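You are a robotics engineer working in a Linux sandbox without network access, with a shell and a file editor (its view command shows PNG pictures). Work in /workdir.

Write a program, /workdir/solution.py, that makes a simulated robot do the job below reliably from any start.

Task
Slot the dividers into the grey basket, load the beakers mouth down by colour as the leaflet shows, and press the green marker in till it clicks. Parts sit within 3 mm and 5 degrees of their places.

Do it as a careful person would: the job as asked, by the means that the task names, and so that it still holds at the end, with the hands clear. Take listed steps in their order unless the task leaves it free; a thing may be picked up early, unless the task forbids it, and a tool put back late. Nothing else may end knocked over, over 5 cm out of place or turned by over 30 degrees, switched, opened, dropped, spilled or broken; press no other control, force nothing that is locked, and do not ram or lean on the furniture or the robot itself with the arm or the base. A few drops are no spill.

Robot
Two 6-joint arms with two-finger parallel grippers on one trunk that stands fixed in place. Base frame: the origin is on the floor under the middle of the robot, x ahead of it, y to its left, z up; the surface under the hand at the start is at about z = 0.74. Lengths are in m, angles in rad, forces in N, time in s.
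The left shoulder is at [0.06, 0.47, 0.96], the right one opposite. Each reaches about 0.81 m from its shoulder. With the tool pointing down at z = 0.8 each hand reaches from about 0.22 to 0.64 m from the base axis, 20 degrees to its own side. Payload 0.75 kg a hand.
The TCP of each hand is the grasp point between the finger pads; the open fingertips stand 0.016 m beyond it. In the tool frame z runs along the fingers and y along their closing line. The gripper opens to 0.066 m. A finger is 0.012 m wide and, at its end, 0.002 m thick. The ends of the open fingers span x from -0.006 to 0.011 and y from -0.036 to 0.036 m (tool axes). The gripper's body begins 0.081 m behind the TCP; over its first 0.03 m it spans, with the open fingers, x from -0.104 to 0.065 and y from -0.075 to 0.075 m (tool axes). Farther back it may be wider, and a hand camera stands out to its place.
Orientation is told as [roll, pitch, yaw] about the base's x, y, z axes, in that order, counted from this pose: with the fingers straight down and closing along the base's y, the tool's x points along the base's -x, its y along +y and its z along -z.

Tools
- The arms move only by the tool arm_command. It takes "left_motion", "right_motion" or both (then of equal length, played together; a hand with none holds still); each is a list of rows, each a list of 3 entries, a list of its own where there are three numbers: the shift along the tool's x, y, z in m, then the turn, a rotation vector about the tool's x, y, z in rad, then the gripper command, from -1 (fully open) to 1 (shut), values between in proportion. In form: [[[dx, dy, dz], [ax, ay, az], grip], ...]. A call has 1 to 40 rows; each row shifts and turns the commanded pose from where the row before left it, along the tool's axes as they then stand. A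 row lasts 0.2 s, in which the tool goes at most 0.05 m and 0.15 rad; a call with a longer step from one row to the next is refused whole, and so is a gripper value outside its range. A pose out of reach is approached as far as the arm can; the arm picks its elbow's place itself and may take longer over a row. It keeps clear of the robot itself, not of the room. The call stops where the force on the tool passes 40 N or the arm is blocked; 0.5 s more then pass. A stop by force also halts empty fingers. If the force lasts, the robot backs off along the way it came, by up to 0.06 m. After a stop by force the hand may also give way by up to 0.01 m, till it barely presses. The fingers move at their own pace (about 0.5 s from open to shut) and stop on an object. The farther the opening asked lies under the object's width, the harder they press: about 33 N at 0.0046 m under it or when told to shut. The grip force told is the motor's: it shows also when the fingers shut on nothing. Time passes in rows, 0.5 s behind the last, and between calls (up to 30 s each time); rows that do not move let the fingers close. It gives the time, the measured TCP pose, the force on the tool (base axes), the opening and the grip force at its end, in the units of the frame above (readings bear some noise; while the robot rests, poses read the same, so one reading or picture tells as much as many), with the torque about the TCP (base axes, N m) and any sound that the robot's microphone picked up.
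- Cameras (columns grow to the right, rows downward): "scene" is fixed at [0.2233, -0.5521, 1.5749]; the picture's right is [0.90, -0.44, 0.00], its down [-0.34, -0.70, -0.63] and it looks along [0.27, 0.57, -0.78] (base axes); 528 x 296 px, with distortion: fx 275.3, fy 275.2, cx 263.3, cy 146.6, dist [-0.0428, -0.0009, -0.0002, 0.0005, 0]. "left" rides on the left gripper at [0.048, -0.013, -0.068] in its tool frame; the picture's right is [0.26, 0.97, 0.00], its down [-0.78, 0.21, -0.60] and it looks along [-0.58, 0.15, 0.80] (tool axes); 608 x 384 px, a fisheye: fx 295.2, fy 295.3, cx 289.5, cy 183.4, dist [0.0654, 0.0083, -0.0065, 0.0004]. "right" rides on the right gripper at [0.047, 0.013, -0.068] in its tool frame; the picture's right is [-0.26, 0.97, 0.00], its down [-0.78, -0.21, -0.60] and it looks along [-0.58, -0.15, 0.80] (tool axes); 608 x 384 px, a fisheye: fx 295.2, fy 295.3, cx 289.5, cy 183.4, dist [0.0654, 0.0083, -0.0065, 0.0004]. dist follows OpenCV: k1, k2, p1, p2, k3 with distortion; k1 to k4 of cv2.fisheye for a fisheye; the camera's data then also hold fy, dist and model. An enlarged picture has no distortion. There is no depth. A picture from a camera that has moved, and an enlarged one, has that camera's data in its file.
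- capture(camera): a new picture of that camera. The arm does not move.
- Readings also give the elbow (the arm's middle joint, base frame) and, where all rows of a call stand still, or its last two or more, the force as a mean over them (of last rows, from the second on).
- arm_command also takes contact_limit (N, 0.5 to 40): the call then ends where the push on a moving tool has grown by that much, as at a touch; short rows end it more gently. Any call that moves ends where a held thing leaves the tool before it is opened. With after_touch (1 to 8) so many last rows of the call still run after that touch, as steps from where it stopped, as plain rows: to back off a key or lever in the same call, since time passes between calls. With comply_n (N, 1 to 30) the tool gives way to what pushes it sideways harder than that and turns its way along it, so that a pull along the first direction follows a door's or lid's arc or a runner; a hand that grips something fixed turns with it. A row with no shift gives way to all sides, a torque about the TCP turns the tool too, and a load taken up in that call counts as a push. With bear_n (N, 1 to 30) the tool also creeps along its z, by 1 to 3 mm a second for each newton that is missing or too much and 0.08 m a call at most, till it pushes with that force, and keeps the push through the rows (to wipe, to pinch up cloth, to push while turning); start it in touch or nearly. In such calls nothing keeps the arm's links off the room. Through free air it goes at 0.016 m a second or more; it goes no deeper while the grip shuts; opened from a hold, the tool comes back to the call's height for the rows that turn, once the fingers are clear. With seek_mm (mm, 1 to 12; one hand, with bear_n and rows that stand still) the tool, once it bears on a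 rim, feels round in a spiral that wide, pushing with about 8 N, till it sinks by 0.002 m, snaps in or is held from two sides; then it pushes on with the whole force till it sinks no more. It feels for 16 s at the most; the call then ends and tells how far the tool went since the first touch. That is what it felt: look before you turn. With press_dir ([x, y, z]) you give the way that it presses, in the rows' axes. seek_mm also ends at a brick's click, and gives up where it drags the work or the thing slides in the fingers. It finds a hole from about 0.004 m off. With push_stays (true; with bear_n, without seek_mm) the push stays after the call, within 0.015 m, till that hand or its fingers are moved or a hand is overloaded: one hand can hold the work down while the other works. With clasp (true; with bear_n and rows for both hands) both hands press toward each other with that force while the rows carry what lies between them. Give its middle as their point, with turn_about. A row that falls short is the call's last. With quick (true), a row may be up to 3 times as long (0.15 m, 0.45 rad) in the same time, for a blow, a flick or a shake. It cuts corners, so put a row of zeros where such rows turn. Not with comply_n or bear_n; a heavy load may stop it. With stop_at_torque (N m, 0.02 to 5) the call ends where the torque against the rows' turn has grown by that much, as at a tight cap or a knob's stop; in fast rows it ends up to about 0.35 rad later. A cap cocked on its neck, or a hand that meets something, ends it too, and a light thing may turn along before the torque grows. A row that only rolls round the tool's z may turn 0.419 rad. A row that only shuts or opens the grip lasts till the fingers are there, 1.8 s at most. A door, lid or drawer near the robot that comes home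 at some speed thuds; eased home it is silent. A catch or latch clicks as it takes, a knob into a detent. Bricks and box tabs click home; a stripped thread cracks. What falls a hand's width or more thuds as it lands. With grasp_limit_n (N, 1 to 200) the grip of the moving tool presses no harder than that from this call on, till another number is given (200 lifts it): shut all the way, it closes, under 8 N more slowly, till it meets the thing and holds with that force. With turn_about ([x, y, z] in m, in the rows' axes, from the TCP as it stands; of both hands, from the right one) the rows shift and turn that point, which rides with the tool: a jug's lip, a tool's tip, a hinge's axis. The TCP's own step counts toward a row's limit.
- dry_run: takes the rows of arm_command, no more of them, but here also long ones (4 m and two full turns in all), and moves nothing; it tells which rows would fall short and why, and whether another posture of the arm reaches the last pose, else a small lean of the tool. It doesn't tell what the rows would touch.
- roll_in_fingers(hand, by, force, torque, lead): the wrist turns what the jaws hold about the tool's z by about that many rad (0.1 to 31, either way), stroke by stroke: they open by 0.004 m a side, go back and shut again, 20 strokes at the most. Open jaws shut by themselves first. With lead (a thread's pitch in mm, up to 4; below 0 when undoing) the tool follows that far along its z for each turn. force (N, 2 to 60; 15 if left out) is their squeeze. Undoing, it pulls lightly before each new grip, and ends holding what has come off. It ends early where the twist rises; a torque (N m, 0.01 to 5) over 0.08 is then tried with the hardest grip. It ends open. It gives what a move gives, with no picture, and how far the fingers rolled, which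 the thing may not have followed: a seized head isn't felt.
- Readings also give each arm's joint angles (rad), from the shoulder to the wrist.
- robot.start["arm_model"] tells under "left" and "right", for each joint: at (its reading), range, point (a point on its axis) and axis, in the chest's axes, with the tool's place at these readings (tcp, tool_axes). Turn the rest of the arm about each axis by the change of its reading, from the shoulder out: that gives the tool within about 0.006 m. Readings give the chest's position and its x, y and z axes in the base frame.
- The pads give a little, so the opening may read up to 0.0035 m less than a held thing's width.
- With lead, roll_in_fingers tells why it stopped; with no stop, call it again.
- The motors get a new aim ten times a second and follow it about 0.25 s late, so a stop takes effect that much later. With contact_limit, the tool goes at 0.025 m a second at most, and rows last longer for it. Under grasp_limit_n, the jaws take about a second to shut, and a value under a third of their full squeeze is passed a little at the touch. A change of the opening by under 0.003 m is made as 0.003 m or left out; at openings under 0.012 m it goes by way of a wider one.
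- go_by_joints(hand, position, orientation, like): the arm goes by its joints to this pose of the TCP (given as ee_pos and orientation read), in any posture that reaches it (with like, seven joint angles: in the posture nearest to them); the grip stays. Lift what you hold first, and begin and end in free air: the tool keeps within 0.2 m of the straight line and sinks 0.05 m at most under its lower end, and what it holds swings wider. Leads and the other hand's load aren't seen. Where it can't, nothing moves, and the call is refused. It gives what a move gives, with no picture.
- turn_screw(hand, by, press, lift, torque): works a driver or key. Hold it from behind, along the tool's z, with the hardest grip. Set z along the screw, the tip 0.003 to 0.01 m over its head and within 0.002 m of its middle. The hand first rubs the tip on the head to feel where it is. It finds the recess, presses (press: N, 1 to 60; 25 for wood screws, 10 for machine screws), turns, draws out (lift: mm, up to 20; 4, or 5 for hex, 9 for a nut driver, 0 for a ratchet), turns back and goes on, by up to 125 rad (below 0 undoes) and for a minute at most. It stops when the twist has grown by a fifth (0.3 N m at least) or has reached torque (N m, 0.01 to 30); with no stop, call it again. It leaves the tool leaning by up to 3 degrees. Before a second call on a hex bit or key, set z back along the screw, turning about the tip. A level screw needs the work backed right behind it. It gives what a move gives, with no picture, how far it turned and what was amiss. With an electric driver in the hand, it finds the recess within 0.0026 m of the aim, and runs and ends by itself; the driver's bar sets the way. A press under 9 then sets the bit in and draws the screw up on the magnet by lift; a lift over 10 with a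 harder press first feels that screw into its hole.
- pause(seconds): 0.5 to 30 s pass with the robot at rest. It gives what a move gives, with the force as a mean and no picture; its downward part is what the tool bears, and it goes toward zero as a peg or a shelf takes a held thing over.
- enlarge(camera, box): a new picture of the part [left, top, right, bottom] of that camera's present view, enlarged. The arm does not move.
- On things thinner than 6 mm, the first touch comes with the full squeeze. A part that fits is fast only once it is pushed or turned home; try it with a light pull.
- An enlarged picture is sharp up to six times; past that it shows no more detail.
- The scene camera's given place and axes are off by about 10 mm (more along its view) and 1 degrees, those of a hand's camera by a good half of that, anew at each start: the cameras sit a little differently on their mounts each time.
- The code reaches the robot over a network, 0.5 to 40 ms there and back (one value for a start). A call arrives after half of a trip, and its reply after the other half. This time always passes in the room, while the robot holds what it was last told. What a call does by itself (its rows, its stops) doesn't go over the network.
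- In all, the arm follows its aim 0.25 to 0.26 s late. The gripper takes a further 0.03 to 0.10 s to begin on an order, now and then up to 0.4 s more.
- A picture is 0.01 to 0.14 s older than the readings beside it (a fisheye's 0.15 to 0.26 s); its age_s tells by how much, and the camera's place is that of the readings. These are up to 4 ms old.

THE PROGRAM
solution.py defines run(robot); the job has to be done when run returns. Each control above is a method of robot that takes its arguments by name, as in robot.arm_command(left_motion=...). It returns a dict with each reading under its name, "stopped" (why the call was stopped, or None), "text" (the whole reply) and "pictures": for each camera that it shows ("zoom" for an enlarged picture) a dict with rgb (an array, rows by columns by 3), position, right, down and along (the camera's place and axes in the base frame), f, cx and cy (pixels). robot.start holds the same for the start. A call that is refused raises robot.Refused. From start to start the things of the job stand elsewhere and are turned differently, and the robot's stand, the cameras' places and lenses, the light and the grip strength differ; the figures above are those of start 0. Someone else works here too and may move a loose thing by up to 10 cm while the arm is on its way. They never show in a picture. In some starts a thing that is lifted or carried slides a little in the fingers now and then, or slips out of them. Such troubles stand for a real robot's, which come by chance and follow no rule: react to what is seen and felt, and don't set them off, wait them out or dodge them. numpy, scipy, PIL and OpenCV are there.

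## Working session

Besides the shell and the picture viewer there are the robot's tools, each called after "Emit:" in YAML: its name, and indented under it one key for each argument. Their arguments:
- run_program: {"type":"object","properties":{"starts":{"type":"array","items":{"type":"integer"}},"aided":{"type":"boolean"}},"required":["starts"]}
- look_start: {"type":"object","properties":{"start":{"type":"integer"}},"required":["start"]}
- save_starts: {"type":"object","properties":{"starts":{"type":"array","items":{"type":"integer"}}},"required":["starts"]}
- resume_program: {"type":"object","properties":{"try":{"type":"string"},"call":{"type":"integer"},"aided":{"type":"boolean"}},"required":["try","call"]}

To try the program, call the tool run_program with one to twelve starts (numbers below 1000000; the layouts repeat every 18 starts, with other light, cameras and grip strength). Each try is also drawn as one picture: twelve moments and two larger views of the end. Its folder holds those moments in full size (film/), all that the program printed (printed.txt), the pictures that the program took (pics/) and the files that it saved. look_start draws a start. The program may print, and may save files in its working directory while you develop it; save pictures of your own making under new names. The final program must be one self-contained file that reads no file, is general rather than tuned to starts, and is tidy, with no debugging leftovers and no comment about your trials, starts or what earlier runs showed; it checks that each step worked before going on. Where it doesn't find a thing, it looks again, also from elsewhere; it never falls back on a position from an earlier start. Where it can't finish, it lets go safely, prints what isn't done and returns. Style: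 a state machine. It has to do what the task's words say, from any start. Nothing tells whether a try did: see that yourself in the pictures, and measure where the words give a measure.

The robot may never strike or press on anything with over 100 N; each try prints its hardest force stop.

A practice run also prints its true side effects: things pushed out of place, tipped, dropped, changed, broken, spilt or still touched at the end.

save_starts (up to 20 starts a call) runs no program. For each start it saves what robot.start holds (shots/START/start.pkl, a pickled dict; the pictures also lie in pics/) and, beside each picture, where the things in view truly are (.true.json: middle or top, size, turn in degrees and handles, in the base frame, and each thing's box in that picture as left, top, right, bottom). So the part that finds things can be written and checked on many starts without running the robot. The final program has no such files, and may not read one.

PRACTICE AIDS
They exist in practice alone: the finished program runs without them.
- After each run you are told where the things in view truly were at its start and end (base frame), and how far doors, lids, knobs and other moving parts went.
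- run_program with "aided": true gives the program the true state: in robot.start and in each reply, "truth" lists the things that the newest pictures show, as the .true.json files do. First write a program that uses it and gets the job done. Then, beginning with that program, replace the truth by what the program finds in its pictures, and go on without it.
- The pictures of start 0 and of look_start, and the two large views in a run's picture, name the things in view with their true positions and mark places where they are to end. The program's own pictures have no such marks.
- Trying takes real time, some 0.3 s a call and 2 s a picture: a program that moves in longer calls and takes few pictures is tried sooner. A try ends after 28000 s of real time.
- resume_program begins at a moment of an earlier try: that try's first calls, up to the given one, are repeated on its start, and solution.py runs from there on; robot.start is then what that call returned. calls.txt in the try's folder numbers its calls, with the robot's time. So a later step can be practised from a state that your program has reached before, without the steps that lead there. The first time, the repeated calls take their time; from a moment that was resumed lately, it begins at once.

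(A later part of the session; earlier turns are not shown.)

```bash
cd /workdir && cat src/p6_scene.py
```

```text
# ----------------------------------------------------------------------------------------------
# Looking at the table
# ----------------------------------------------------------------------------------------------

SAFE_HEIGHT = 0.96
BEAKER_COLOURS = ('blue', 'yellow', 'red')

# Ways to look at a point: the camera's distance, the hand's yaw against the point's bearing, and its tilt.
VANTAGES = np.array(list(itertools.product(np.arange(0.16, 0.5, 0.02), np.arange(-12, 13) * 0.15, np.arange(-3, 11) * 0.1)))
CALIBRATION_VANTAGES = ((0.36, 0, 0), (0.30, 0.7, 0.2), (0.27, 1.5, 0), (0.32, 0, 0.45), (0.28, -1.4, 0.1), (0.26, -0.7, 0),
                        (0.32, 0.3, 0.2), (0.32, -1.0, 0.3), (0.34, 1.1, 0.3))
SCAN_SPOTS = np.array([(x, y, TABLE + 0.04) for y in (-0.29, -0.08, 0.14, 0.34, 0.54) for x in (0.37, 0.57)])


class Scene:
    """The two arms, and what their cameras have found on the table."""

    def __init__(self, robot):
        self.sounds = []
        self.arms = self.left, self.right = [Arm(robot, side, self.sounds) for side in ('left', 'right')]
        self.basket, self.basket_home, self.stand, self.things = Basket(np.eye(4)), None, None, []
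        self.front, self.trodden = None, []

    @property
    def parts(self):
        return [self.basket] + self.things + [self.stand] * (self.stand is not None)

    def named(self, name):
        return [part for part in self.things if part.name == name]

    def other(self, arm):
        return self.right if arm is self.left else self.left

    def nearer_arm(self, point):
        return self.left if point[1] > 0 else self.right

    def is_held(self, part):
        return any(arm.load is part for arm in self.arms)

    def over_basket(self, point):
        x, y, _ = apply(inverse(self.basket.T), point)
        return abs(x) < BASKET_HALF[0] and BOSS[0, 1] * (abs(x) < BOSS[1, 0]) - BASKET_HALF[1] * (abs(x) >= BOSS[1, 0]) < y < BASKET_HALF[1]

    def in_basket(self, part):
        return part in self.things and not self.is_held(part) and self.over_basket(part.place)

    def on_stand(self, part):
        return (self.stand is not None and isinstance(part, Divider) and not self.is_held(part)
                and self.stand.clearance(part.place) < 0.005)

    def occupant(self, T, other_than=None):
        """The beaker or marker that leaves no room for a beaker at the pose T, if there is one."""
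        return next((part for part in self.things if isinstance(part, Round) and part is not other_than
                     and np.linalg.norm((part.place - T[:3, 3])[:2]) < 0.03 + part.radius(0)), None)

    def inset(self, points):
        """How far points lie behind the table's front edge."""
        return apply(inverse(self.front), points)[..., 0]

    def basket_strayed(self):
        """Whether the robot has left the basket too far from where it stood, by its body's middle or that of the whole."""
        middles = np.array([[0, 0, 0], [0, (BOSS[0, 1] + BASKET_HALF[1]) / 2, 0]])
        say('basket away', (inverse(self.basket_home) @ self.basket.T)[:2, 3] * 1e3, np.degrees(yaw_of(inverse(self.basket_home) @ self.basket.T)))
        return np.linalg.norm(apply(self.basket.T, middles) - apply(self.basket_home, middles), axis=1).max() > 0.047

    def shift_base(self, base, T):
        """Gives the basket or the stand a new pose; what it bears goes along."""
        for part in list(filter(self.in_basket if base is self.basket else self.on_stand, self.things)):
            part.T = T @ inverse(base.T) @ part.T
        base.T = T

    # -- Moving about ---------------------------------------------------------------------------

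    def rise(self, arm):
        if arm.tool[2, 3] < SAFE_HEIGHT - 0.012:
            arm.hoist(arm.tool, SAFE_HEIGHT - arm.tool[2, 3], 0.016)

    def apart(self, arm, poses):
        """The room that an arm would leave to the other one at each of some poses."""
        other = self.other(arm)
        balls = arm.chain.bulk(poses)[..., None, :] - other.chain.bulk(other.tool)
        return np.linalg.norm(balls, axis=-1).min((-1, -2)) - 0.09

    def travel(self, arm, T, height=0.0):
        """Goes to some height above the pose T, by way of the safe height unless it is nearly there."""
        goal = arm.above(T, height)
        miss = arm.miss(goal)
        if np.hypot(*miss[:2]) < 0.025 and np.linalg.norm(miss[3:]) < 0.3:
            return arm.line(goal)
        self.rise(arm)
        arm.swing(arm.above(T, max(height, SAFE_HEIGHT - T[2, 3])))
        if goal[2, 3] < SAFE_HEIGHT - 0.003:
            arm.hoist(T, height, 0.016)

    def park(self, arm):
        """Takes an arm out of the way; the other one goes first if it bars the way."""
        if np.linalg.norm(arm.miss(arm.rest)[:3]) > 0.04:
            if self.apart(arm, arm.arc(arm.rest)).min() < 0.03:
                self.travel(self.other(arm), self.other(arm).rest)
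            self.travel(arm, arm.rest)

    def vantages(self, arm, target):
        """The tool's poses for all ways to look at a point, and which of them are in reach and clear of everything."""
        distance, yaw, tilt = VANTAGES.T
        x, y, _ = target - arm.chain.shoulder
        R = rot(np.outer(yaw + np.arctan2(y, x), UP)) @ rot(np.outer(tilt, [0, -1, 0])) @ TOOL_DOWN
        sight = unit(arm.mount[:3, 2] - 0.3 * arm.mount[:3, 1])
        poses = np.tile(np.eye(4), (len(R), 1, 1))
        poses[:, :3, :3], poses[:, :3, 3] = R, target - distance[:, None] * (R @ sight) - R @ arm.mount[:3, 3]
        free = (poses[:, 2, 3] > 0.90) & (poses[:, 0, 3] < 0.6) & (self.apart(arm, poses) > 0.07)
        return poses, free & (arm.chain.slack(poses) > 0.008)

    def take_vantage(self, arm, poses, costs):
        """Goes to the best of some poses to which the way is free, and opens the fingers if they are empty."""
        if not arm.load and arm.grip > -1:
            self.rise(arm)
            arm.grip = -1.0
        for k in np.argsort(costs)[:np.isfinite(costs).sum()]:
            if self.apart(arm, arm.arc(poses[k])).min() > 0.05:
                return self.travel(arm, poses[k])
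        raise Trouble(f'the {arm.side} arm has no place to look from')

    def aim(self, arm, target, distance, yaw=0.0, tilt=0.0):
        """Points the camera at a target, as nearly in the given way as can be."""
        poses, possible = self.vantages(arm, target)
        costs = (((VANTAGES - [distance, yaw, tilt]) / [0.05, 0.4, 0.2]) ** 2).sum(1)
        self.take_vantage(arm, poses, np.where(possible, costs, np.inf))

    def aim_across(self, arm, plate, slant):
        """Points the camera at the face of an upright plate, from some angle above the level."""
        poses, possible = self.vantages(arm, plate[:3, 3])
        eyes = unit(apply(inverse(plate), (poses @ arm.mount)[:, :3, 3]))
        distance, yaw, _ = VANTAGES.T
        costs = ((eyes[:, 0] / 0.3) ** 2 + ((np.arcsin(eyes[:, 2]) - slant) / 0.15) ** 2 + ((distance - 0.28) / 0.1) ** 2
                 + 0.3 * yaw ** 2)
        self.take_vantage(arm, poses, np.where(possible, costs, np.inf))

    def look(self, arm, points=None):
        """A picture from a hand's camera with both hands masked."""
        view, other = arm.look(points), self.other(arm)
        into = inverse(view.pose) @ other.tool
        block_fingers(view, inverse(into), other.gap)
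        view.block(view.outline(apply(into, np.vstack([HAND_BODY, HAND_BODY[::3] - 0.12 * UP]))))
        return view

    # -- Calibration ----------------------------------------------------------------------------

    def find_mount(self, arm):
        """Fits the camera's mount to the open fingers, against several backgrounds if need be."""
        fits = []
        arm.set_gap(OPEN_GAP)
        for yaw, height in ((0, 0.07), (0.9, 0.03), (-0.9, 0.03), (1.8, 0.09), (-1.8, 0.09)):
            self.travel(arm, tool_pose(arm.chain.shoulder + [0.34, 0, height], yaw, 0.2))
            view = arm.look()
            view.blocked[:] = 0
            fits.append(fit_mount(view, arm.told_mount, arm.gap))
            if sum(fit.match > 0.88 for fit in fits) >= 2:
                break
        best, second = sorted(fits, key=lambda fit: -fit.match)[:2]
        say('mount', arm.side, np.array([f.match for f in fits]))
        if best.match < 0.6:
            raise Trouble(f'the {arm.side} camera does not show its fingers')
        arm.mount = arm.finger_mount = inverse(between(best.T, second.T, 0.5 * (second.match > 0.8)))

    def search_basket(self, arm):
        """Looks for the basket round its last pose; gives the view that shows it and the fit."""
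        for x, y, yaw in ((0, 0, 0), (0, 0.1, 0.5), (0, -0.1, -0.5), (0.08, 0, -0.9), (-0.1, 0, 0.9)):
            self.aim(arm, self.basket.place + [x, y, 0], 0.38, yaw)
            view = self.look(arm)
            fit = self.hunt_basket(view)
            if Basket.good(fit):
                return view, fit
        raise Trouble('the basket is not to be seen')

    def hunt_basket(self, view):
        """Fits the basket, with what it holds, wherever a view shows it; it is taken to be less than half turned round."""
        before, fits = self.basket.T, []
        for T in [before] + Basket.candidates(view):
            self.shift_base(self.basket, T if (inverse(before) @ T)[0, 0] > 0 else T @ HALF_TURN)
            T, load = inverse(view.pose) @ self.basket.T, list(filter(self.in_basket, self.things))
            fits += [self.basket.fit(view, T, load, 0.024, 0.05), self.basket.fit_by_grid(view, T)]
        fit = best_fit(fit for fit in fits if fit.count >= Basket.least_count)
        if 0.45 < fit.match < 0.75:
            self.shift_base(self.basket, view.pose @ fit.T)
            closer = self.look(view.arm, self.basket.corners(0.01))
            fit = best_fit([fit, self.basket.fit(closer, fit.T, list(filter(self.in_basket, self.things)), 0.008)])
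        self.shift_base(self.basket, before)
        say('hunt basket', '%.2f %d' % (fit.match, fit.count), ['%.2f %d' % (fit.match, fit.count) for fit in fits])
        return fit

    def calibrate_arm(self, arm, calibration, count):
        """Views the basket from several postures; gives the evidence that its boss is where it is thought to be."""
        evidence, missed = [], 0
        for vantage in CALIBRATION_VANTAGES:
            self.basket.T = calibration.basket
            self.aim(arm, self.basket.place, *vantage)
            view = self.look(arm)
            fit = self.basket.fit(view, inverse(view.pose) @ self.basket.T, [], *calibration.doubt(view))
            if fit.match < 0.78:
                fit = best_fit([fit, self.hunt_basket(view)])
            say('calibrate', arm.side, '%.2f %d surprise %.1f' % (fit.match, fit.count, calibration.surprise(view, fit)))
            if Basket.good(fit) and calibration.surprise(view, fit) < 8:
                calibration.add(view, fit)
                evidence.append(self.basket.boss_evidence(view, fit.T, []))
            else:
                missed += 1
            if len(evidence) == count:
                self.park(arm)
                return sum(evidence)
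            if missed == 3:
                break
        raise Trouble(f'the {arm.side} arm could not be calibrated on the basket')

    def calibrate(self):
        """Calibrates both arms on the basket, which must stay where it is meanwhile."""
        self.basket = Basket(flat_pose(0.46, 0.08, 0))
        for arm in self.arms:
            self.park(arm)
        for arm in self.arms:
            if arm.finger_mount is arm.told_mount:
                self.find_mount(arm)
        view, fit = self.search_basket(self.left)
        calibration = Calibration(self.arms, view.pose @ fit.T)
        calibration.add(view, fit)
        evidence = sum(self.calibrate_arm(arm, calibration, count) for arm, count in ((self.left, 6), (self.right, 6), (self.left, 1)))
        if abs(evidence) < 1:
            raise Trouble('the basket\'s boss is not to be seen')
        self.basket_home = calibration.basket if evidence > 0 else calibration.basket @ HALF_TURN
        self.basket = Basket(self.basket_home)
        self.basket.body += self.basket.boss

    def find_front(self):
        """Finds the table's front edge; failing that, the table is trusted no nearer than the basket stands."""
        lines = np.array([flat_pose(x, 0, yaw) for x in np.arange(0.1, 0.4, 0.004) for yaw in np.arange(-20, 21) * 0.01])
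        lengths = np.zeros(len(lines))
        for looks, (yaw, arm) in enumerate(itertools.product((0.6, 0.0, -0.6), self.arms), 1):
            side = np.sign(arm.chain.shoulder[1])
            self.park(self.other(arm))
            self.aim(arm, np.array([0.29, 0.06 + 0.14 * side, TABLE]), 0.36, side * yaw)
            lengths += brink_lengths(self.look(arm), lines)
            say('front', lines[lengths.argmax(), 0, 3], yaw_of(lines[lengths.argmax()]), lengths.max())
            if looks > 1 and lengths.max() > 0.4:
                self.front = lines[lengths.argmax()]
                return
        self.front = flat_pose(self.basket.corners()[:, 0].min(), 0, 0)

    # -- Keeping track --------------------------------------------------------------------------

    def sight_basket(self, view, trust=1.0):
        """Fits the basket near its pose, and then takes the basket's word for the view's pose.

        The basket's pose takes up the share trust of a small difference; a large one needs a full view.
        """
        start = inverse(view.pose) @ self.basket.T
        fit = self.basket.fit(view, start, self.parts, 0.003, 0.004)
        say('  basket', view.arm.side, '%.2f %d' % (fit.match, fit.count), pose_vector(inverse(start) @ fit.T) * 1e3)
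        if fit.count and fit.match < 0.72:
            closer = self.look(view.arm, self.basket.corners())
            near, far = (self.basket.fit(closer, start, self.parts, doubt, 0.004) for doubt in (0.003, 0.02))
            fit = far if far.match > near.match + 0.12 else near
            say('  basket', view.arm.side, '%.2f %d' % (fit.match, fit.count), pose_vector(inverse(start) @ fit.T) * 1e3, 'closer')
        T = levelled(view.pose @ fit.T)
        moved = np.linalg.norm(apply(T, self.basket.rim) - apply(self.basket.T, self.basket.rim), axis=1).max() > 0.005
        if fit.count * (fit.match - 0.5) < 12 or (moved and not Basket.good(fit)):
            return False
        self.shift_base(self.basket, T if moved else between(self.basket.T, T, trust))
        view.pose, view.height_doubt = self.basket.T @ inverse(fit.T), 0.0007
        return True

    def find_basket(self, arm):
        """Finds the basket again with a free hand, wherever it has got to."""
        self.park(self.other(arm))
        self.aim(arm, self.basket.place, 0.32)
        view = self.look(arm)
        if not self.sight_basket(view):
            view, fit = self.search_basket(arm)
            T = levelled(view.pose @ fit.T)
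            self.basket_home = T @ inverse(self.basket.T) @ self.basket_home
            self.shift_base(self.basket, T)
            self.sight_basket(view)
        return view

    def stand_has_moved(self, view):
        """Whether a view misses the stand's outline where it should show enough of it."""
        fit = self.stand.locate(view, self.parts, 0.004)[1]
        say('  stand %.2f %d' % (fit.match, fit.count), pose_vector(inverse(self.stand.T) @ view.pose @ fit.T) * 1e3)
        return fit.match < 0.45 and len(self.stand.visible(view, fit.T, self.parts)) >= 12

    def sight(self, view, part, reach=0.006, lenience=0.0):
        """Fits a part that rests near its pose, and tells whether it is there."""
        before = part.T
        if part.toppled:
            fit = part.refine(view, inverse(view.pose) @ before, self.parts, [0.002] * 3 + [0.02, 0.02, 0.005], reach)
            part.T = view.pose @ fit.T
        else:
            T, fit = part.locate(view, self.parts, reach, *part.play, view.height_doubt)
            part.T = flat_pose(*apply(T, part.pinch)[:2], yaw_of(T), before[2, 3])
        there = part.good(fit, lenience) and part.coloured(view, self.parts)[1] > 0.6
        say('  sight', part.name, '%.2f %d' % (fit.match, fit.count), np.array(part.coloured(view, self.parts)), pose_vector(inverse(before) @ part.T) * 1e3, there)
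        note('part', part.name, before, part.T, view.pose)
        if not there:
            part.T = before
        return there

    def sight_load(self, view, arm, free):
        """Fits the part in a hand, and corrects the hold by those of its shifts and turns that the view is trusted with."""
        part = arm.load
        T, fit = part.locate_held(view, self.parts, 0.0006)
        seen = arm.camera @ fit.T if view.arm is arm else T
        change = pose_vector(about(-part.pinch, inverse(part.T) @ seen))
        say('  held', view.arm.side, '%.2f %d' % (fit.match, fit.count), change * 1e3)
        note('part', part.name, part.T, T, view.pose)
        if part.good(fit):
            arm.bear(part, part.T @ about(part.pinch, small_pose(change * free)))
        return part.good(fit)

    def review(self, view):
        """Forgets the beakers and the marker where a view shows that they are gone, and takes in those that are new."""
        for part in list(self.things):
            if isinstance(part, Round) and not self.is_held(part) and not part.fixed and view.overlooks(part.place):
                seen, share = part.coloured(view, self.parts)
                if seen > 0.6 and share < 0.6 and not self.sight(view, part, 0.012):
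                    say('gone', part.name, part.place * 1e3)
                    self.things.remove(part)
        found = [Beaker(colour, T) for colour in BEAKER_COLOURS for T in Beaker(colour, np.eye(4)).candidates(view, TABLE, 4)]
        if not self.named('green marker'):
            marker = Marker(self.basket.T @ shift(SOCKET + MARKER_STROKE * UP))
            if self.sight_in_socket(view, marker) is not None:
                self.things.append(marker)
            else:
                found += map(Marker, marker.candidates(view, TABLE + BLOCK_HEIGHT, 2))
        for part in sorted(found, key=lambda part: np.linalg.norm(part.place - view.pose[:3, 3])):
            known = self.named(part.name)
            if not view.overlooks(part.place) or any(other.clearance(part.place + part.middle) < 0.01 for other in known):
                continue
            if self.over_basket(part.place):
                part.T = shift(FLOOR * UP) @ part.T
            if self.sight(view, part, 0.012):
                self.take_in(part)

    def take_in(self, part):
        """Notes a part that has been found; what was thought to be in its place is not."""
        say('found', part.name, part.place * 1e3)
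        self.trodden.append(part.place)
        self.things = [other for other in self.things if self.is_held(other) or self.in_basket(other)
                       or other.clearance(apply(part.T, part.middle)) > 0.008] + [part]

    def examine(self, beaker, arm):
        """Measures a beaker from above, from several places if need be, and forgets it if it is not there."""
        for arm, yaw in ((arm, 0), (self.other(arm), 0), (arm, 0.8)):
            self.park(self.other(arm))
            self.aim(arm, apply(beaker.T, beaker.middle), 0.26, yaw, -0.2)
            view = self.look(arm)
            if self.in_basket(beaker) and not self.sight_basket(view, 0.5):
                view = self.find_basket(arm)
                continue
            self.review(view)
            if beaker not in self.things or self.sight(view, beaker):
                return view
        self.things.remove(beaker)
        return view

    def sight_in_socket(self, view, marker):
        """How far the marker's middle is from its seat, in the basket's axes, or None if a view does not show it there."""
        seat = inverse(view.pose) @ self.basket.T @ shift(SOCKET)
        fits = [marker.refine(view, seat @ shift(height * UP), self.parts, [0.0006, 0.0006, 0.004, 0.04, 0.04, 0.02], 0.003)
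                for height in (0, MARKER_STROKE)]
        fit = best_fit(fits)
        offset = apply(inverse(seat) @ fit.T, marker.middle) - marker.middle
        say('  socket %.2f %d' % (fit.match, fit.count), offset * 1e3)
        note('part', marker.name, view.pose @ fit.T, view.pose @ fit.T, view.pose)
        return offset if marker.good(fit) and np.hypot(*offset[:2]) < 0.004 else None

    def forget_stand(self):
        self.things, self.stand = [part for part in self.things if not self.on_stand(part)], None

    def read_stand(self, arm, near):
        """Looks at the stand from above, and at which divider is in which of its clips."""
        self.park(self.other(arm))
        for yaw in (0, 0.8, -0.8):
            self.aim(arm, near, 0.36, yaw, -0.2)
            view = self.look(arm)
            stand, match = Stand.find(view)
            say('read stand %.2f' % match, stand and [part.colour for part in stand.stock(view)])
            if match > 0.84:
                self.forget_stand()
                self.stand, stock = stand, stand.stock(view)
                self.things += [part for part in stock if part.colour == 'black'
                                or part.good(part.locate(view, stock, 0.002, *part.play)[1])]
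            if not stand or not self.lacks_dividers():
                return
            near = stand.place

    def lacks_dividers(self):
        return any('divider' in name for name in self.lacking())

    def lacking(self):
        """The names of the parts of which too few are known."""
        names = [seat.name for seat in SEATS]
        return [name for name in dict.fromkeys(names) if len(self.named(name)) < names.count(name)]

    def study_stray(self, view, colour):
        """If a view shows a stray patch of a colour, looks at it from three sides and takes in the beaker that fits it."""
        beaker, sights = Beaker(colour, np.eye(4)), []
        patch = beaker.stray_patch(view, self.parts)
        if patch is None:
            return
        near = view.ground(patch.mean(0), TABLE + RIM / 2)
        arm = self.nearer_arm(near)
        self.park(self.other(arm))
        for yaw in (1.1, 0, -1.1):
            self.aim(arm, near, 0.28, yaw)
            view = self.look(arm)
            patch = beaker.stray_patch(view, self.parts)
            if patch is not None and np.linalg.norm(view.ground(patch.mean(0), near[2]) - near) < 0.08:
                sights.append((view, patch))
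        if len(sights) < 2:
            return
        beaker.T, match = beaker.locate_fallen(sights, self.parts)
        say('stray', colour, '%.2f lean %.2f' % (match, lean_of(beaker.T)), apply(beaker.T, beaker.middle) * 1e3)
        note('part', beaker.name, beaker.T, beaker.T, sights[-1][0].pose)
        if not beaker.toppled:
            beaker.T = levelled(beaker.T, TABLE + FLOOR * self.over_basket(beaker.place))
        if match > 0.6 and (beaker.toppled or self.sight(sights[1][0], beaker)):
            self.take_in(beaker)

    def scan(self, near, yaw):
        """Looks over the table, beginning near a point, until all parts are found. Later scans also heed fallen beakers."""
        spots, stand_read, again = list(SCAN_SPOTS), False, bool(self.trodden)
        if again:
            spots.append(near)
        while spots and self.lacking():
            near = spots.pop(np.argmin([np.linalg.norm(spot - near) for spot in spots]))
            arm = self.nearer_arm(near)
            self.park(self.other(arm))
            self.aim(arm, near, 0.36, yaw)
            view = self.look(arm)
            for colour in BEAKER_COLOURS:
                if again and colour + ' beaker' in self.lacking():
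                    self.study_stray(view, colour)
            self.review(view)
            if self.lacks_dividers() and not stand_read:
                stand, match = Stand.find(view)
                say('stand %.2f' % match)
                if match > 0.6:
                    self.read_stand(self.left, stand.place)
                    stand_read = self.stand is not None
```

```bash
cd /workdir && sed -n 1,330p src/p3_parts.py
```

```text
# ----------------------------------------------------------------------------------------------
# The parts
# ----------------------------------------------------------------------------------------------

def boxes_hide(boxes, points, eye):
    """Which points have one of the boxes between them and the eye."""
    hidden = np.zeros(len(points), bool)
    way = eye - points + 1e-12
    for low, high in boxes:
        a, b = (low + 3e-4 - points) / way, (high - 3e-4 - points) / way
        near, far = np.minimum(a, b).max(1), np.maximum(a, b).min(1)
        hidden |= (near < far) & (far > 0) & (near < 1)
    return hidden


def box_distance(box, points):
    return np.max(np.maximum(box[0] - points, points - box[1]), -1)


class Part:
    """A thing on the table: its pose T in the base frame, its looks and the room that it takes."""

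    faint, enough, spacing, colour = 0.025, 0.2, 0, None
    unfinished = fixed = toppled = False
    settings = 0
    least_match, least_count, overreach = 0.6, 60, 0.003

    def __init__(self, name, T):
        self.name, self.T = name, T

    place = property(lambda self: self.T[:3, 3])

    @classmethod
    def good(cls, fit, lenience=0.0):
        return fit.match > cls.least_match - lenience and fit.count >= cls.least_count

    def corners(self, margin=0.0):
        """Corners of a box round the part, in the base frame."""
        boxes = np.array(self.boxes)
        return apply(self.T, box_corners([boxes[:, 0].min(0) - margin, boxes[:, 1].max(0) + margin]))

    def image(self, view):
        return view.grey

    def hides(self, points, eye):
        return boxes_hide(self.boxes, points, eye)

    def clearance(self, points):
        """How far points of the base frame stay from the part."""
        local = apply(inverse(self.T), points)
        return np.min([box_distance(box, local) for box in self.boxes], 0)

    def visible(self, view, T, others, edges=None):
        """The edges that a view shows if the part's pose in the camera's frame is T."""
        eye = inverse(T)[:3, 3]
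        edges = self.edges(eye) if edges is None else edges
        edges = edges[((unit(eye - edges.point) * edges.face).sum(1) > 0.08) | ~edges.face.any(1)]
        edges = edges[view.usable(view.project(apply(T, edges.point)))]
        if self.spacing:
            placed = edges.moved(T)
            length = np.linalg.norm(view.project(placed.point + self.spacing * placed.along) - view.project(placed.point), axis=1)
            edges = edges[(edges.point @ [711.3, 1013.7, 1309.1]) % 1 < length / 2.5]
        for other in others:
            if other is not self:
                into = inverse(other.T) @ view.pose
                edges = edges[~self.lost_to(other, edges.moved(into @ T), into[:3, 3])]
        return edges

    def lost_to(self, other, edges, eye):
        """Which edges, given in another part's frame, that part hides, or lies behind in the same colour."""
        lost = other.hides(edges.point, eye)
        if self.colour and other.colour == self.colour:
            lost |= other.hides(edges.point, edges.point + 3 * (edges.point - eye))
        return lost

    def probe(self, view, others, points):
        """The pixels of those of some points on the part that a view shows."""
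        points = apply(self.T, points)
        for other in others:
            if other is not self:
                points = points[~other.hides(apply(inverse(other.T), points), (inverse(other.T) @ view.pose)[:3, 3])]
        uv = view.pixels_of(points)
        return uv[view.usable(uv)]

    def scale(self, view, T):
        """Pixels a metre at the part."""
        return view.focal[0] / np.linalg.norm(apply(T, self.middle))

    def refine(self, view, T, others, sigma, doubt=0.002):
        """Fits the part near the pose T in the camera's frame."""
        least = max(1.2, view.focal[0] / 500)
        spans = np.geomspace(np.clip(doubt * self.scale(view, T), 2 * least, 25), least, 5)
        return fit_edges(view, lambda T: self.visible(view, T, others), T, sigma, spans, self.image(view),
                         self.faint, self.enough)

    def search(self, view, T, others, moves, step, count=1):
        """The best of the poses T @ move, which lie about a step apart."""
        edges = self.visible(view, T, others)
        if len(edges) < 8:
            return [T]
        blur = np.clip(0.6 * step * self.scale(view, T), 1, 8)
        scores = search_edges(view, edges[::1 + len(edges) // 400], T, moves, blur, self.image(view), self.enough)
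        return [T @ move for move in best_apart(moves, scores, count, 4 * step)]

    def locate(self, view, others, reach, swing=0.0, lean=0.004, lift=0.0007):
        """Fits the part as it stands, within some reach and turn of its pose. Gives its pose and the fit."""
        T, step = inverse(view.pose) @ self.T, max(0.0012, reach / 10)
        moves = level_moves(reach, step, swing, step / 0.1)
        fits = [self.refine(view, start, others, [0.003, 0.003, lift, lean, 0.004, 0.02], 1.5 * step)
                for start in [T] + self.search(view, T, others, moves, step, 2)]
        fit = max(fits, key=lambda fit: fit.match + 0.02 * (fit is fits[0]))
        return view.pose @ fit.T, fit

    def locate_held(self, view, others, across):
        """Fits the part as it may have slid and turned between the pads; across is the doubt along their closing line."""
        T, ticks, to_pinch = inverse(view.pose) @ self.T, np.arange(-7, 8), np.eye(6)
        to_pinch[:3, 3:] = np.cross(np.eye(3), self.pinch).T
        prior = to_pinch.T @ sureness(0.005, across, 0.005, 0.008, 0.08, 0.003) @ to_pinch
        fits = [self.refine(view, T, others, prior, 0.0025)]
        for step, tip_step in ((0.0018, self.tip_step), (0.003, 2.5 * self.tip_step)):
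            moves = np.array([shift(step * x, 0, step * z) @ about(self.pinch, pose(rot([0, tip_step * tip, 0])))
                              for x, z, tip in itertools.product(ticks, ticks, ticks)])
            fits += [self.refine(view, start, others, prior, 1.4 * step) for start in self.search(view, T, others, moves, step, 2)]
            fit = max(fits, key=lambda fit: fit.match + 0.03 * (fit is fits[0]))
            if fit.match > self.least_match + 0.1:
                break
        return view.pose @ fit.T, fit

    def share(self, view, T, others, edges=None):
        """How many edges a view could show of the part at the pose T, and the share that it does show."""
        edges = self.visible(view, T, others, edges)
        if not len(edges):
            return 0, 0.0
        uv, normal, signed = edge_frames(view, edges, T)
        near = max(1, view.focal[0] / 400)
        offset, strength = find_steps(self.image(view), uv, normal, signed, 2 * near, self.enough)
        return len(edges), np.mean((np.abs(offset) < near) & (strength > 1.5 * self.faint))


class Basket(Part):
    """The body's edges leave out the boss, so that they fit from both ends."""

    middle, width, opening, squeeze = RIM / 2 * UP, WALL, 0.024, 200
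    least_match, least_count, marked = 0.66, 100, False
    rim = box_corners([[*-BASKET_HALF, RIM], [*BASKET_HALF, RIM]])[::2]

    def __init__(self, T):
        super().__init__('basket', T)
        self.body, self.boss, self.boxes = Edges(), Edges(), [BOSS]
        for i, j in itertools.product(range(-6, 7), repeat=2):
            self.body.rectangle([*(GRID_PITCH * [i, j]), FLOOR], [GRID_HOLE[0] / 2, 0, 0], [0, GRID_HOLE[1] / 2, 0],
                                1, UP, 1, 0.2)
        for axis, sign in itertools.product((0, 1), (-1, 1)):
            self._add_wall(axis, sign * np.eye(3)[axis], np.eye(3)[1 - axis])
        self.boss.arc(SOCKET_RADIUS, 0, np.arange(16) * np.pi / 8, 1)
        self.boss = self.boss.moved(shift(SOCKET))
        (x, y0, _), (_, y1, _) = BOSS
        for a, b in (((x, y0 + 0.003), (x, y1 - 0.003)), ((-x, y0 + 0.003), (-x, y1 - 0.003)),
                     ((x + 0.003, y0), (-x - 0.003, y0))):
            self.boss.line([*a, RIM], [*b, RIM], 0.003)

    def _add_wall(self, axis, out, along):
        outer, half, pitch = BASKET_HALF[axis], BASKET_HALF[1 - axis], CELL_PITCH[1 - axis]
        inner, top = outer - WALL, RIM * UP
        for a, b in ((-half, -0.016), (0.016, half)) if axis else ((-half, half),):
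            self.body.line(out * outer + along * a + top, out * outer + along * b + top, 0.005)
        self.body.line(out * inner - along * (half - WALL) + top, out * inner + along * (half - WALL) + top, 0.005)
        for cell, k in itertools.product((-1, 1) if axis else (-1, 0, 1), (-1, 0, 1)):
            for depth, face in ((inner, -out), (outer, out)):
                self.body.rectangle(out * depth + along * (cell * pitch + k * 0.014) + 0.0273 * UP,
                                    along * 0.004, 0.0133 * UP, 0.009, face, weight=0.6)
        for groove, k in itertools.product((-0.5, 0.5), (-0.0077, -0.0027, 0.0027, 0.0077)):
            foot = out * (inner - 0.005) + along * (groove * pitch + k)
            self.body.line(foot + 0.01 * UP, foot + 0.045 * UP, 0.009, -out, weight=0.6)
        corners = np.array([out * inner - along * half, out * outer + along * half + top])
        self.boxes.append(np.array([corners.min(0), corners.max(0)]))

    def edges(self, eye):
        return self.body[~self.hides(self.body.point, eye)]

    def fit(self, view, T, others, doubt=0.003, tilt=0.01):
        """Fits the basket near the pose T in the camera's frame, which may be off by doubt and tilt."""
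        def shape(T):
            edges = self.visible(view, T, others)
            return edges[view.colours.vivid[tuple(np.int32(view.project(apply(T, edges.point)) + 0.5).T[::-1])] < 0.5]

        def outline(T):
            edges = shape(T)
            return edges[edges.weight >= 1]

        edges = outline(T) if doubt > 0.012 else shape(T)
        if len(edges) < 30:
            return Fit(T)
        scale, step = self.scale(view, T), max(0.0015, doubt / 8)
        moves = level_moves(doubt, step, min(4 * doubt, 0.1), step / 0.11)
        scores = search_edges(view, edges[::1 + len(edges) // 400], T, moves, max(1.0, 0.6 * step * scale))
        sigma = [doubt + 0.002] * 3 + [tilt, tilt, tilt + 2 * doubt]
        fits = []
        for move in best_apart(moves, scores, 1 if doubt < 0.005 else 3, 0.006):
            start = T @ move
            if tilt > 0.02:
                start = fit_edges(view, outline, start, sigma, np.array([7, 5, 3, 2]) * 0.001 * scale, enough=0.4).T
            fits.append(fit_edges(view, shape, start, sigma, (max(2.5, 0.0025 * scale), 2.5, 1.5, 1.2)))
        best = best_fit(fits)
        if doubt > 0.007 and best.match > 0.4:
            for step in ((1, 0), (-1, 0), (0, 1), (0, -1)):
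                fits.append(fit_edges(view, shape, best.T @ shift(*(GRID_PITCH * step), 0), sigma, (2.5, 1.5, 1.2)))
        return best_fit(fits)

    def fit_by_grid(self, view, T):
        """Fits the empty basket from a very rough pose: locks on to the floor's grid outwards from one spot, and
        then finds by the walls which of its holes is which.
        """
        on_floor = np.abs(self.body.point[:, 2] - FLOOR) < 0.001
        edges = self.visible(view, T, [], self.body[on_floor & ~self.hides(self.body.point, inverse(T)[:3, 3])])
        if len(edges) < 100:
            return Fit(T)
        spot = edges.point.mean(0)
        radii = np.linalg.norm(edges.point - spot, axis=1)
        moves = np.array([about(spot, move) for move in level_moves(0.0075, 0.0015, 0.25, 0.05)])
        T = T @ moves[search_edges(view, edges[radii < 0.035], T, moves, 1.0).argmax()]
        for radius in (0.035, 0.05, 0.07, 0.1):
            T = fit_edges(view, lambda T: edges[radii < radius], T, [0.01] * 3 + [0.05] * 3, (2.5, 2)).T
        moves = np.array([shift(*(GRID_PITCH * step), 0) for step in itertools.product(range(-4, 5), repeat=2)])
        walls = self.visible(view, T, [])
        scores = search_edges(view, walls[walls.point[:, 2] > FLOOR + 0.001], T, moves, 1.5)
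        fits = [fit_edges(view, lambda T: self.visible(view, T, []), T @ move, [0.005] * 3 + [0.03] * 3, (3, 2.5, 1.5, 1.2))
                for move in best_apart(moves, scores, 3, 0.001)]
        return best_fit(fits)

    def boss_evidence(self, view, T, others):
        """Above zero if the boss is at the end where the pose T has it, below zero if at the other."""
        seen = [self.share(view, T @ way, others, self.boss) for way in (np.eye(4), HALF_TURN)]
        here, there = ((share - 0.45) * count / len(self.boss) for count, share in seen)
        return here - there

    @staticmethod
    def candidates(view):
        """Rough poses of patches that have the basket's size and colour."""
        colours = view.colours
        like = np.clip(np.minimum((-colours.level - 0.12) / 0.15, colours.cold / 0.06), 0, 1)
        like = np.where(colours.vivid > 0.5, 0.5, like * (colours.level > -1.5))
        plan = Plan(view, TABLE + RIM / 2, (0.15, -0.40), (0.85, 0.55))

        def square(x, y):
            size = np.maximum(np.abs(x), np.abs(y))
            return (size < 0.115) - 1.5 * ((size > 0.125) & (size < 0.15))

        spots = plan.match(plan.of(np.float32(like - 0.4)), square, 0.21, np.arange(18) * np.pi / 36, 2, 0.06, 0.1)
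        return [flat_pose(x, y, yaw + quarter) for x, y, yaw in spots for quarter in (0, np.pi / 2)]


class Stand(Part):
    """The wooden board whose clips hold the dividers along its x."""

    middle, faint, enough = np.zeros(3), 0.012, 0.05

    def __init__(self, T):
        super().__init__('stand', T)
        self.boxes = [np.array([[*-STAND_HALF, 0], [*STAND_HALF, STAND_FLOOR]])]

    def image(self, view):
        return np.maximum(view.colours.excess['yellow'], 0)

    def edges(self, eye):
        edges = Edges()
        edges.rectangle([0, 0, 0], [STAND_HALF[0], 0, 0], [0, STAND_HALF[1], 0], 0.004, (0, 0, 0), -1)
        edges.rows[:, 2] = STAND_FLOOR * (((eye - edges.point) * edges.bright).sum(1) > 0)
        return edges

    def lost_to(self, other, edges, eye):
        """The outline is also lost where the board shows as a mere sliver."""
        return other.hides(edges.point, eye) | other.hides(edges.point + 0.006 * edges.bright, eye)

    def stock(self, view):
        """The dividers that the clips seem to hold, going by their colour."""
        slots, found = [self.T @ shift(0, k * STAND_PITCH, STAND_FLOOR) for k in (-1.5, -0.5, 0.5, 1.5)], []
        for T in sorted(slots, key=lambda T: np.linalg.norm(T[:3, 3] - view.pose[:3, 3])):
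            for divider in (Divider(colour, T) for colour in DIVIDER_LENGTH):
                seen, share = divider.coloured(view, found)
                if seen > 0.3 and share > 0.75:
                    found.append(divider)
        return found

    @classmethod
    def find(cls, view):
        """The stand that fits a view best together with its dividers, and the share of its edges that match."""
        best, highest = (None, 0.0), 12
        for rough, quarter in itertools.product(cls.candidates(view), (0, np.pi / 2)):
            stand = cls(rough @ turn(quarter))
            for start in stand.search(view, inverse(view.pose) @ stand.T, [], level_moves(0.03, 0.003, 0.09, 0.03), 0.003, 3):
                stand = cls(levelled(view.pose @ start))
                stand.T = levelled(stand.locate(view, [], 0.002)[0])
                stand.T = levelled(stand.locate(view, stand.stock(view), 0.008, 0.02)[0])
                stock = stand.stock(view)
                T, fit = stand.locate(view, stock, 0.002)
                merit = fit.match * np.sqrt(fit.count) * (2 + sum(divider.colour == 'black' for divider in stock))
                if merit > highest:
                    best, highest = (cls(levelled(T)), fit.match), merit
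        return best

    @staticmethod
    def candidates(view):
        """Rough poses of patches that have the board's size and colour."""
        yellow = view.colours.strength['yellow']
        plan = Plan(view, TABLE + STAND_FLOOR, (0.15, -0.10), (0.95, 0.85))

        def board(x, y):
            beyond = np.maximum(np.abs(x) - STAND_HALF[0], np.abs(y) - STAND_HALF[1])
            return (beyond < 0) - 2.0 * ((beyond > 0.003) & (beyond < 0.025))

        wood = plan.of(np.float32((yellow > 0.2) & (yellow < 0.7))) + 0.2 * ~plan.seen
        return [flat_pose(*found) for found in plan.match(wood, board, 0.17, np.arange(45) * np.pi / 45, 2, 0.05, 0.15)]


class Divider(Part):
    """A plate with nine windows and two slots, which open upwards in a black one and downwards in a white one."""

    middle, spacing = DIVIDER_HEIGHT / 2 * UP, 0.0015
    pinch, width, opening, squeeze, tip_step = 0.035 * UP, DIVIDER_THICKNESS, 0.026, 200, 0.02
    turns, tilts = np.array([0, np.pi]), np.arange(-8, 15) * 0.05
    least_match, play = 0.42, (0.012, 0.04)

    def __init__(self, colour, T):
        super().__init__(colour + ' divider', T)
        self.colour, self.half = colour, DIVIDER_LENGTH[colour] / 2
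        pitch, height, thick = DIVIDER_PITCH[colour], DIVIDER_HEIGHT, DIVIDER_THICKNESS / 2
        self.boxes = [np.array([[-self.half, -thick, 0], [self.half, thick, height]])]
        self.feet = np.array([[-self.half, 0, 0], [self.half, 0, 0]])
        self.windows = np.array([cell * pitch + k * 0.016 for cell in (-1, 0, 1) for k in (-1, 0, 1)])
```

```bash
cd /workdir && sed -n 330,523p src/p3_parts.py; sed -n 1,30p dev/t_plan.py
```

```text
        self.windows = np.array([cell * pitch + k * 0.016 for cell in (-1, 0, 1) for k in (-1, 0, 1)])
        self.sides = Edges()
        for x in self.windows:
            self.sides.rectangle([x, 0, 0.022], [0.0045, 0, 0], 0.01 * UP, self.spacing, (0, 0, 0), -1, 0.6)
        slotted, plain, out = (height, 0, UP) if colour == 'black' else (0, height, -UP)
        self.sides.line([0.003 - self.half, 0, plain], [self.half - 0.003, 0, plain], self.spacing, bright=-out)
        self.sides.line([0.006 - pitch / 2, 0, slotted], [pitch / 2 - 0.006, 0, slotted], self.spacing, bright=out)
        for sign in (-1, 1):
            way = np.array([sign, 0, 0])
            self.sides.line(way * (pitch / 2 + 0.006) + slotted * UP, way * (self.half - 0.003) + slotted * UP, self.spacing,
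                            bright=out)
            self.sides.line(way * self.half + 0.003 * UP, way * self.half + (height - 0.003) * UP, self.spacing, bright=way)
            for wall in (-1, 1):
                foot = way * (pitch / 2 + wall * 0.0027) + slotted * UP
                self.sides.line(foot - 0.006 * out, foot - 0.021 * out, self.spacing, bright=-wall * way, weight=0.6)

    def image(self, view):
        return view.grey if self.colour == 'black' else np.ascontiguousarray(view.log_rgb[..., 2])

    def coloured(self, view, others):
        """How much of the plate's upper band a view could show, and the share of that which has its colour."""
        band = np.linspace([0.004 - self.half, 0, 0.040], [self.half - 0.004, 0, 0.040], 100)
        uv = self.probe(view, others, band)
        level, yellow = lookup(view.colours.level, uv), lookup(view.colours.strength['yellow'], uv)
        right = level < -0.75 if self.colour == 'black' else (level > -0.6) & (yellow < 0.22)
        return len(uv) / len(band), right.mean() if len(uv) else 0.0

    def edges(self, eye):
        """Outlines, which lie on the far face where a rim looks at the eye, and the creases before those."""
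        sides = self.sides
        near = np.array([0, np.sign(eye[1]) * DIVIDER_THICKNESS / 2, 0])
        sight = eye - sides.point
        facing = (sight * sides.bright).sum(1)
        depth = DIVIDER_THICKNESS * np.abs(sight) / (abs(eye[1]) + 1e-6)
        outer = (np.abs(sides.point[:, 0]) > self.half - 1e-4) | (np.abs(sides.point[:, 2] - 0.022) > 0.0219)
        through = outer | ((depth[:, 0] < 0.0045) & (depth[:, 2] < 0.008))
        wide = np.abs(facing) / np.linalg.norm(sight, axis=1) ** 2 > 2
        outline, crease = Edges(), Edges()
        outline.add(sides.point + np.where(facing > 0, -1, 1)[:, None] * near, sides.along,
                    sides.bright * (through & (self.colour == 'black'))[:, None], sides.weight)
        crease.add(sides.point + near, sides.along, weight=sides.weight / 2)
        return outline[through | (facing <= 0)] + crease[(facing > 0) & wide]


class Round(Part):
    """A solid of revolution, told from its background by its colour.

    Of its profile, pairs of radius and height, every second piece is a plain cone.
    """

    faint, enough, tip_step, creases_within = 0.013, 0.1, 0.04, 0.0
    turns, tilts = np.arange(32) * np.pi / 16, np.arange(19) * 0.05
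    least_match, least_count, play = 0.65, 30, (0.0, 0.004)

    def __init__(self, name, colour, T, profile):
        super().__init__(name, T)
        self.colour, self.profile = colour, np.array(profile)
        self.height = self.profile[-1, 1]
        self.middle = self.height / 2 * UP
        self.boxes = [np.array([[-1, -1, 0], [1, 1, 0]]) * self.radius(0) + np.outer([0, self.height], UP)]
        self.width = 2 * self.radius(self.pinch[2])

    def radius(self, z):
        return np.interp(z, self.profile[:, 1], self.profile[:, 0])

    def image(self, view):
        return np.maximum(view.colours.excess[self.colour], -0.02)

    def edges(self, eye):
        """The outline, where a piece of the surface that faces the eye meets one that does not; from near, also creases."""
        bearing, spread = np.arctan2(eye[1], eye[0]), np.hypot(eye[0], eye[1]) + 1e-9
        corners = np.vstack([[0, 0], self.profile, [0, self.height]])
        normals = unit(np.diff(corners, axis=0))[:, ::-1] * [1, -1]
        bias = (normals * ([0, eye[2]] - corners[:-1])).sum(1)
        angles = (np.arange(96) + 0.5) * np.pi / 48
        facing = (np.outer(normals[:, 0] * spread, np.cos(angles)) + bias[:, None]) / np.linalg.norm(eye)
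        edges = Edges()
        for k, (radius, z) in enumerate(self.profile):
            edges.arc(radius, z, bearing + angles[facing[k] * facing[k + 1] < 0], -1)
            if np.linalg.norm(eye) < self.creases_within:
                edges.arc(radius, z, bearing + angles[facing[k:k + 2].min(0) > 0.15], 0, 0.3)
        for k in range(1, len(self.profile), 2):
            cosine = -bias[k] / (normals[k, 0] * spread)
            for out in heading(bearing + np.arccos(cosine) * np.array([1, -1])) if abs(cosine) < 1 else ():
                edges.line(*(radius * out + z * UP for radius, z in corners[k:k + 2]), corners[1, 0] / 12, bright=-out)
        return edges

    def coloured(self, view, others):
        """How much of the part's top (or middle, if it lies) a view could show, and the share of that which has its colour."""
        ring = self.radius(self.height) * heading(np.arange(12) * np.pi / 6)
        top = np.vstack([0.3 * ring, 0.7 * ring]) + (self.middle if self.toppled else self.height * UP)
        uv = self.probe(view, others, top)
        return len(uv) / len(top), lookup(np.float32(view.colours.mask(self.colour)), uv).mean() if len(uv) else 0.0

    def hides(self, points, eye):
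        way = eye - points
        nearest = -(points[:, :2] * way[:, :2]).sum(1) / ((way[:, :2] ** 2).sum(1) + 1e-12)
        ends = (np.array([[0], [self.height]]) - points[:, 2]) / (way[:, 2] + 1e-12)
        first, last = np.maximum(ends.min(0), 0), np.minimum(ends.max(0), 1)
        closest = points + way * np.clip(nearest, first, last)[:, None]
        return (first < last) & (np.hypot(*closest.T[:2]) < self.radius(closest[:, 2]) + 0.002)

    def clearance(self, points):
        x, y, z = np.moveaxis(apply(inverse(self.T), points), -1, 0)
        return np.maximum(np.hypot(x, y) - self.radius(z), np.maximum(z - self.height, -z))

    def candidates(self, view, floor, count):
        """Rough poses at which the part could stand on a floor, going by colour alone."""
        own = np.float32(view.colours.mask(self.colour))
        covered = np.maximum(own, 0.8 * np.float32(view.colours.vivid > 0.6))
        score = 1.0
        for z, image in ((self.height, own), (self.height / 2, covered), (0, covered)):
            plan = Plan(view, floor + z, step=self.radius(self.height) / 7)
            size = 2 * round(0.9 * self.radius(z) / plan.step) + 1
            disc = np.float32(cv2.getStructuringElement(cv2.MORPH_ELLIPSE, (size, size)))
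            unseen = np.float32(~plan.seen) * (0.5 if z == self.height else 0.7)
            score = score * cv2.filter2D(plan.of(image) + unseen, -1, disc / disc.sum())
        score *= cv2.blur(plan.of(own), (4 * size,) * 2) < 0.55 * cv2.blur(np.float32(plan.seen), (4 * size,) * 2)
        return [flat_pose(x, y, 0, floor) for x, y in plan.peaks(score, count, 1.2 * self.radius(self.height), 0.45)]


class Beaker(Round):
    """A beaker stands mouth down, unless it has fallen."""

    pinch, squeeze, feet, overreach = 0.072 * UP, 20, np.zeros((1, 3)), 0.012
    rings = np.vstack([radius * heading(np.arange(12) * np.pi / 6) + z * UP for radius, z in BEAKER_PROFILE[:4]])
    on_its_side = shift(0.0262 * UP) @ pose(rot([0, -1.622, 0])) @ shift(-0.044 * UP)

    def __init__(self, colour, T):
        super().__init__(colour + ' beaker', colour, T, BEAKER_PROFILE)

    toppled = property(lambda self: lean_of(self.T) > 0.12)
    opening = property(lambda self: OPEN_GAP if self.toppled else 0.062)

    def stray_patch(self, view, others):
        """The pixels of the largest patch of the beaker's colour that none of the others accounts for, or None."""
        mask = np.uint8(view.colours.mask(self.colour) & (view.blocked == 0))
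        for other in others:
            if other.name == self.name:
                mask[cv2.dilate(view.outline(apply(inverse(view.pose) @ other.T, self.rings)), np.ones((7, 7))) > 0] = 0
        count, labels = cv2.connectedComponents(cv2.morphologyEx(mask, cv2.MORPH_OPEN, np.ones((5, 5))))
        best, largest = None, self.width ** 2 / 3
        for label in range(1, count):
            uv = np.argwhere(labels == label)[:, ::-1]
            spot = view.ground(uv.mean(0), TABLE + RIM / 2)
            area = len(uv) * (np.linalg.norm(spot - view.pose[:3, 3]) / view.focal[0]) ** 2
            if view.overlooks(spot) and area > largest:
                best, largest = uv, area
        return best

    def misfits(self, view, patch, poses, others):
        """At each of some poses, the share of a patch that the beaker misses plus that of the beaker which lacks colour."""
        into, eye = np.linalg.inv(poses), view.pose[:3, 3]
        behind = apply_each(into, apply(view.pose, view.rays(patch[::1 + len(patch) // 80])))
        covered = self.hides(behind.reshape(-1, 3), np.repeat(apply_each(into, [eye])[:, 0], behind.shape[1], 0))
        points = apply_each(poses, self.rings * [0.93, 0.93, 0.96] + 0.002 * UP).reshape(-1, 3)
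        uv = view.pixels_of(points)
        bare = view.usable(uv) & (lookup(np.float32(view.colours.mask(self.colour)), uv) < 0.5)
        for other in others:
            bare[bare] = ~other.hides(apply(inverse(other.T), points[bare]), apply(inverse(other.T), eye))
        return (~covered).reshape(len(poses), -1).mean(1) + bare.reshape(len(poses), -1).mean(1)

    def locate_fallen(self, sights, others):
        """Fits the beaker, however it lies, to patches in several views. Gives its pose and the share of edges matched."""
        rays = [unit(view.rays(patch).mean(0)) @ view.pose[:3, :3].T for view, patch in sights]
        across = np.eye(3) - np.einsum('ki,kj->kij', rays, rays)
        centre = np.linalg.solve(across.sum(0), sum(A @ view.pose[:3, 3] for A, (view, _) in zip(across, sights)))
        near = [other for other in others if other.clearance(centre) < 0.15]
        random, poses = np.random.default_rng(0), shift(centre - self.middle)[None]
        for way, angle in ((0.008, 2), (0.007, 0.3), (0.004, 0.15), (0.002, 0.08), (0.001, 0.04)):
            steps = random.normal(size=(1500, 6)) * [way, way, way, angle, angle, 0]
            poses = np.resize(poses, (len(steps), 4, 4)) @ about(self.middle, small_pose(steps))
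            poses = poses[np.argsort(sum(self.misfits(view, patch, poses, near) for view, patch in sights))[:40]]
        say('  misfit', [self.misfits(view, patch, poses[:1], near)[0] for view, patch in sights])
        results = []
        for T in poses[0], poses[0] @ about(self.middle, pose(rot([np.pi, 0, 0]))):
            fits = []
            for doubt, (view, _) in itertools.product((0.005, 0.002), sights):
                prior = sureness(0.008, 0.008, 0.008, 0.15, 0.15, 0.01) + sum(fit.information for fit in fits[-2:]) / 9
                fits.append(self.refine(view, inverse(view.pose) @ T, others, prior, doubt))
                T = view.pose @ fits[-1].T
            results.append((T, np.mean([fit.match for fit in fits[-len(sights):]])))
        say('  fallen', [(round(match, 2), round(lean_of(T), 2)) for T, match in results])
        return max(results, key=lambda result: result[1])


class Marker(Round):
    pinch, opening, squeeze, tilts = 0.0105 * UP, 0.028, 200, np.arange(-13, 16) * 0.05
    feet, unfinished, creases_within, least_match = np.array([-PIN_LENGTH * UP]), True, 0.15, 0.6

    def __init__(self, T):
        super().__init__('green marker', 'green', T, CAP_PROFILE)


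from lib import *
from lay import truth_of
class A:
    holds=False; mishaps=[]
    def __init__(s,st,side): s.side=side; s.chain=Chain(st['arm_model'][side],np.array(st['chest position']))
class Sc(Scene):
    def __init__(s): s.stand=None; s.things=[]
    def is_held(s,p): return False
lines = np.array([flat_pose(x, 0, yaw) for x in np.arange(0.1, 0.4, 0.004) for yaw in np.arange(-20, 21) * 0.01])
for s in (map(int,sys.argv[1:]) if len(sys.argv)>1 else range(18)):
    st=pickle.load(open(f'/workdir/shots/{s}/start.pkl','rb')); sc=Sc(); sc.arms=sc.left,sc.right=A(st,'left'),A(st,'right'); t0=time.time()
    for t in truth_of(s):
        n=t['name']
        if 'basket' in n: sc.basket=p=Basket(true_basket(t))
        elif n.endswith('divider'): p=Divider(n.split()[1],flat_pose(*t['centre'][:2],np.radians(t['yaw']),TABLE+0.006))
        elif n.endswith('beaker'): p=Beaker(n.split()[0],flat_pose(*t['centre'][:2],0))
        elif n=='green marker': p=Marker(flat_pose(*t['centre'][:2],0,TABLE+0.014))
        else: continue
        if p is not getattr(sc,'basket',None): sc.things.append(p)
    v=View(st['pictures']['scene']); L=brink_lengths(v,lines); sc.front=lines[L.argmax()]; sc.trodden=[p.place for p in sc.things if isinstance(p,Round)]
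    ins=np.min([sc.inset(p.corners()).min() for p in sc.parts if not isinstance(p,Beaker)])
    sc.basket_home=sc.basket.T.copy(); pl=Planner(sc); todo=list(SEATS); done=set(); out=['F%.0f/%.0f/%.2f/%.0f'%(sc.front[0,3]*1e3,np.degrees(yaw_of(sc.front)),L.max(),ins*1e3)]; phase=None
    while todo and len(out)<40:
        name=todo[0].name; kind='divider' in name
        if kind!=phase:
            phase=kind; seats=[x for x in todo if ('divider' in x.name)==kind]; a=pl.strains(sc.basket.T[None],seats)[0]; m=pl.basket_move(seats,1.0)
            if m:
                D=m.end@inverse(sc.basket.T)
                for p in [p for p in sc.parts if sc.in_basket(p)]: p.T=D@p.T
                sc.basket.T=m.end; out.append('[%.1f>%.1f %s %.0fmm %.0fd]'%(a,pl.strains(m.end[None],seats)[0],m.arm.side[0],1e3*np.linalg.norm(m.end[:3,3]-sc.basket_home[:3,3]),np.degrees(wrap(yaw_of(m.end)-yaw_of(sc.basket_home)))))
```

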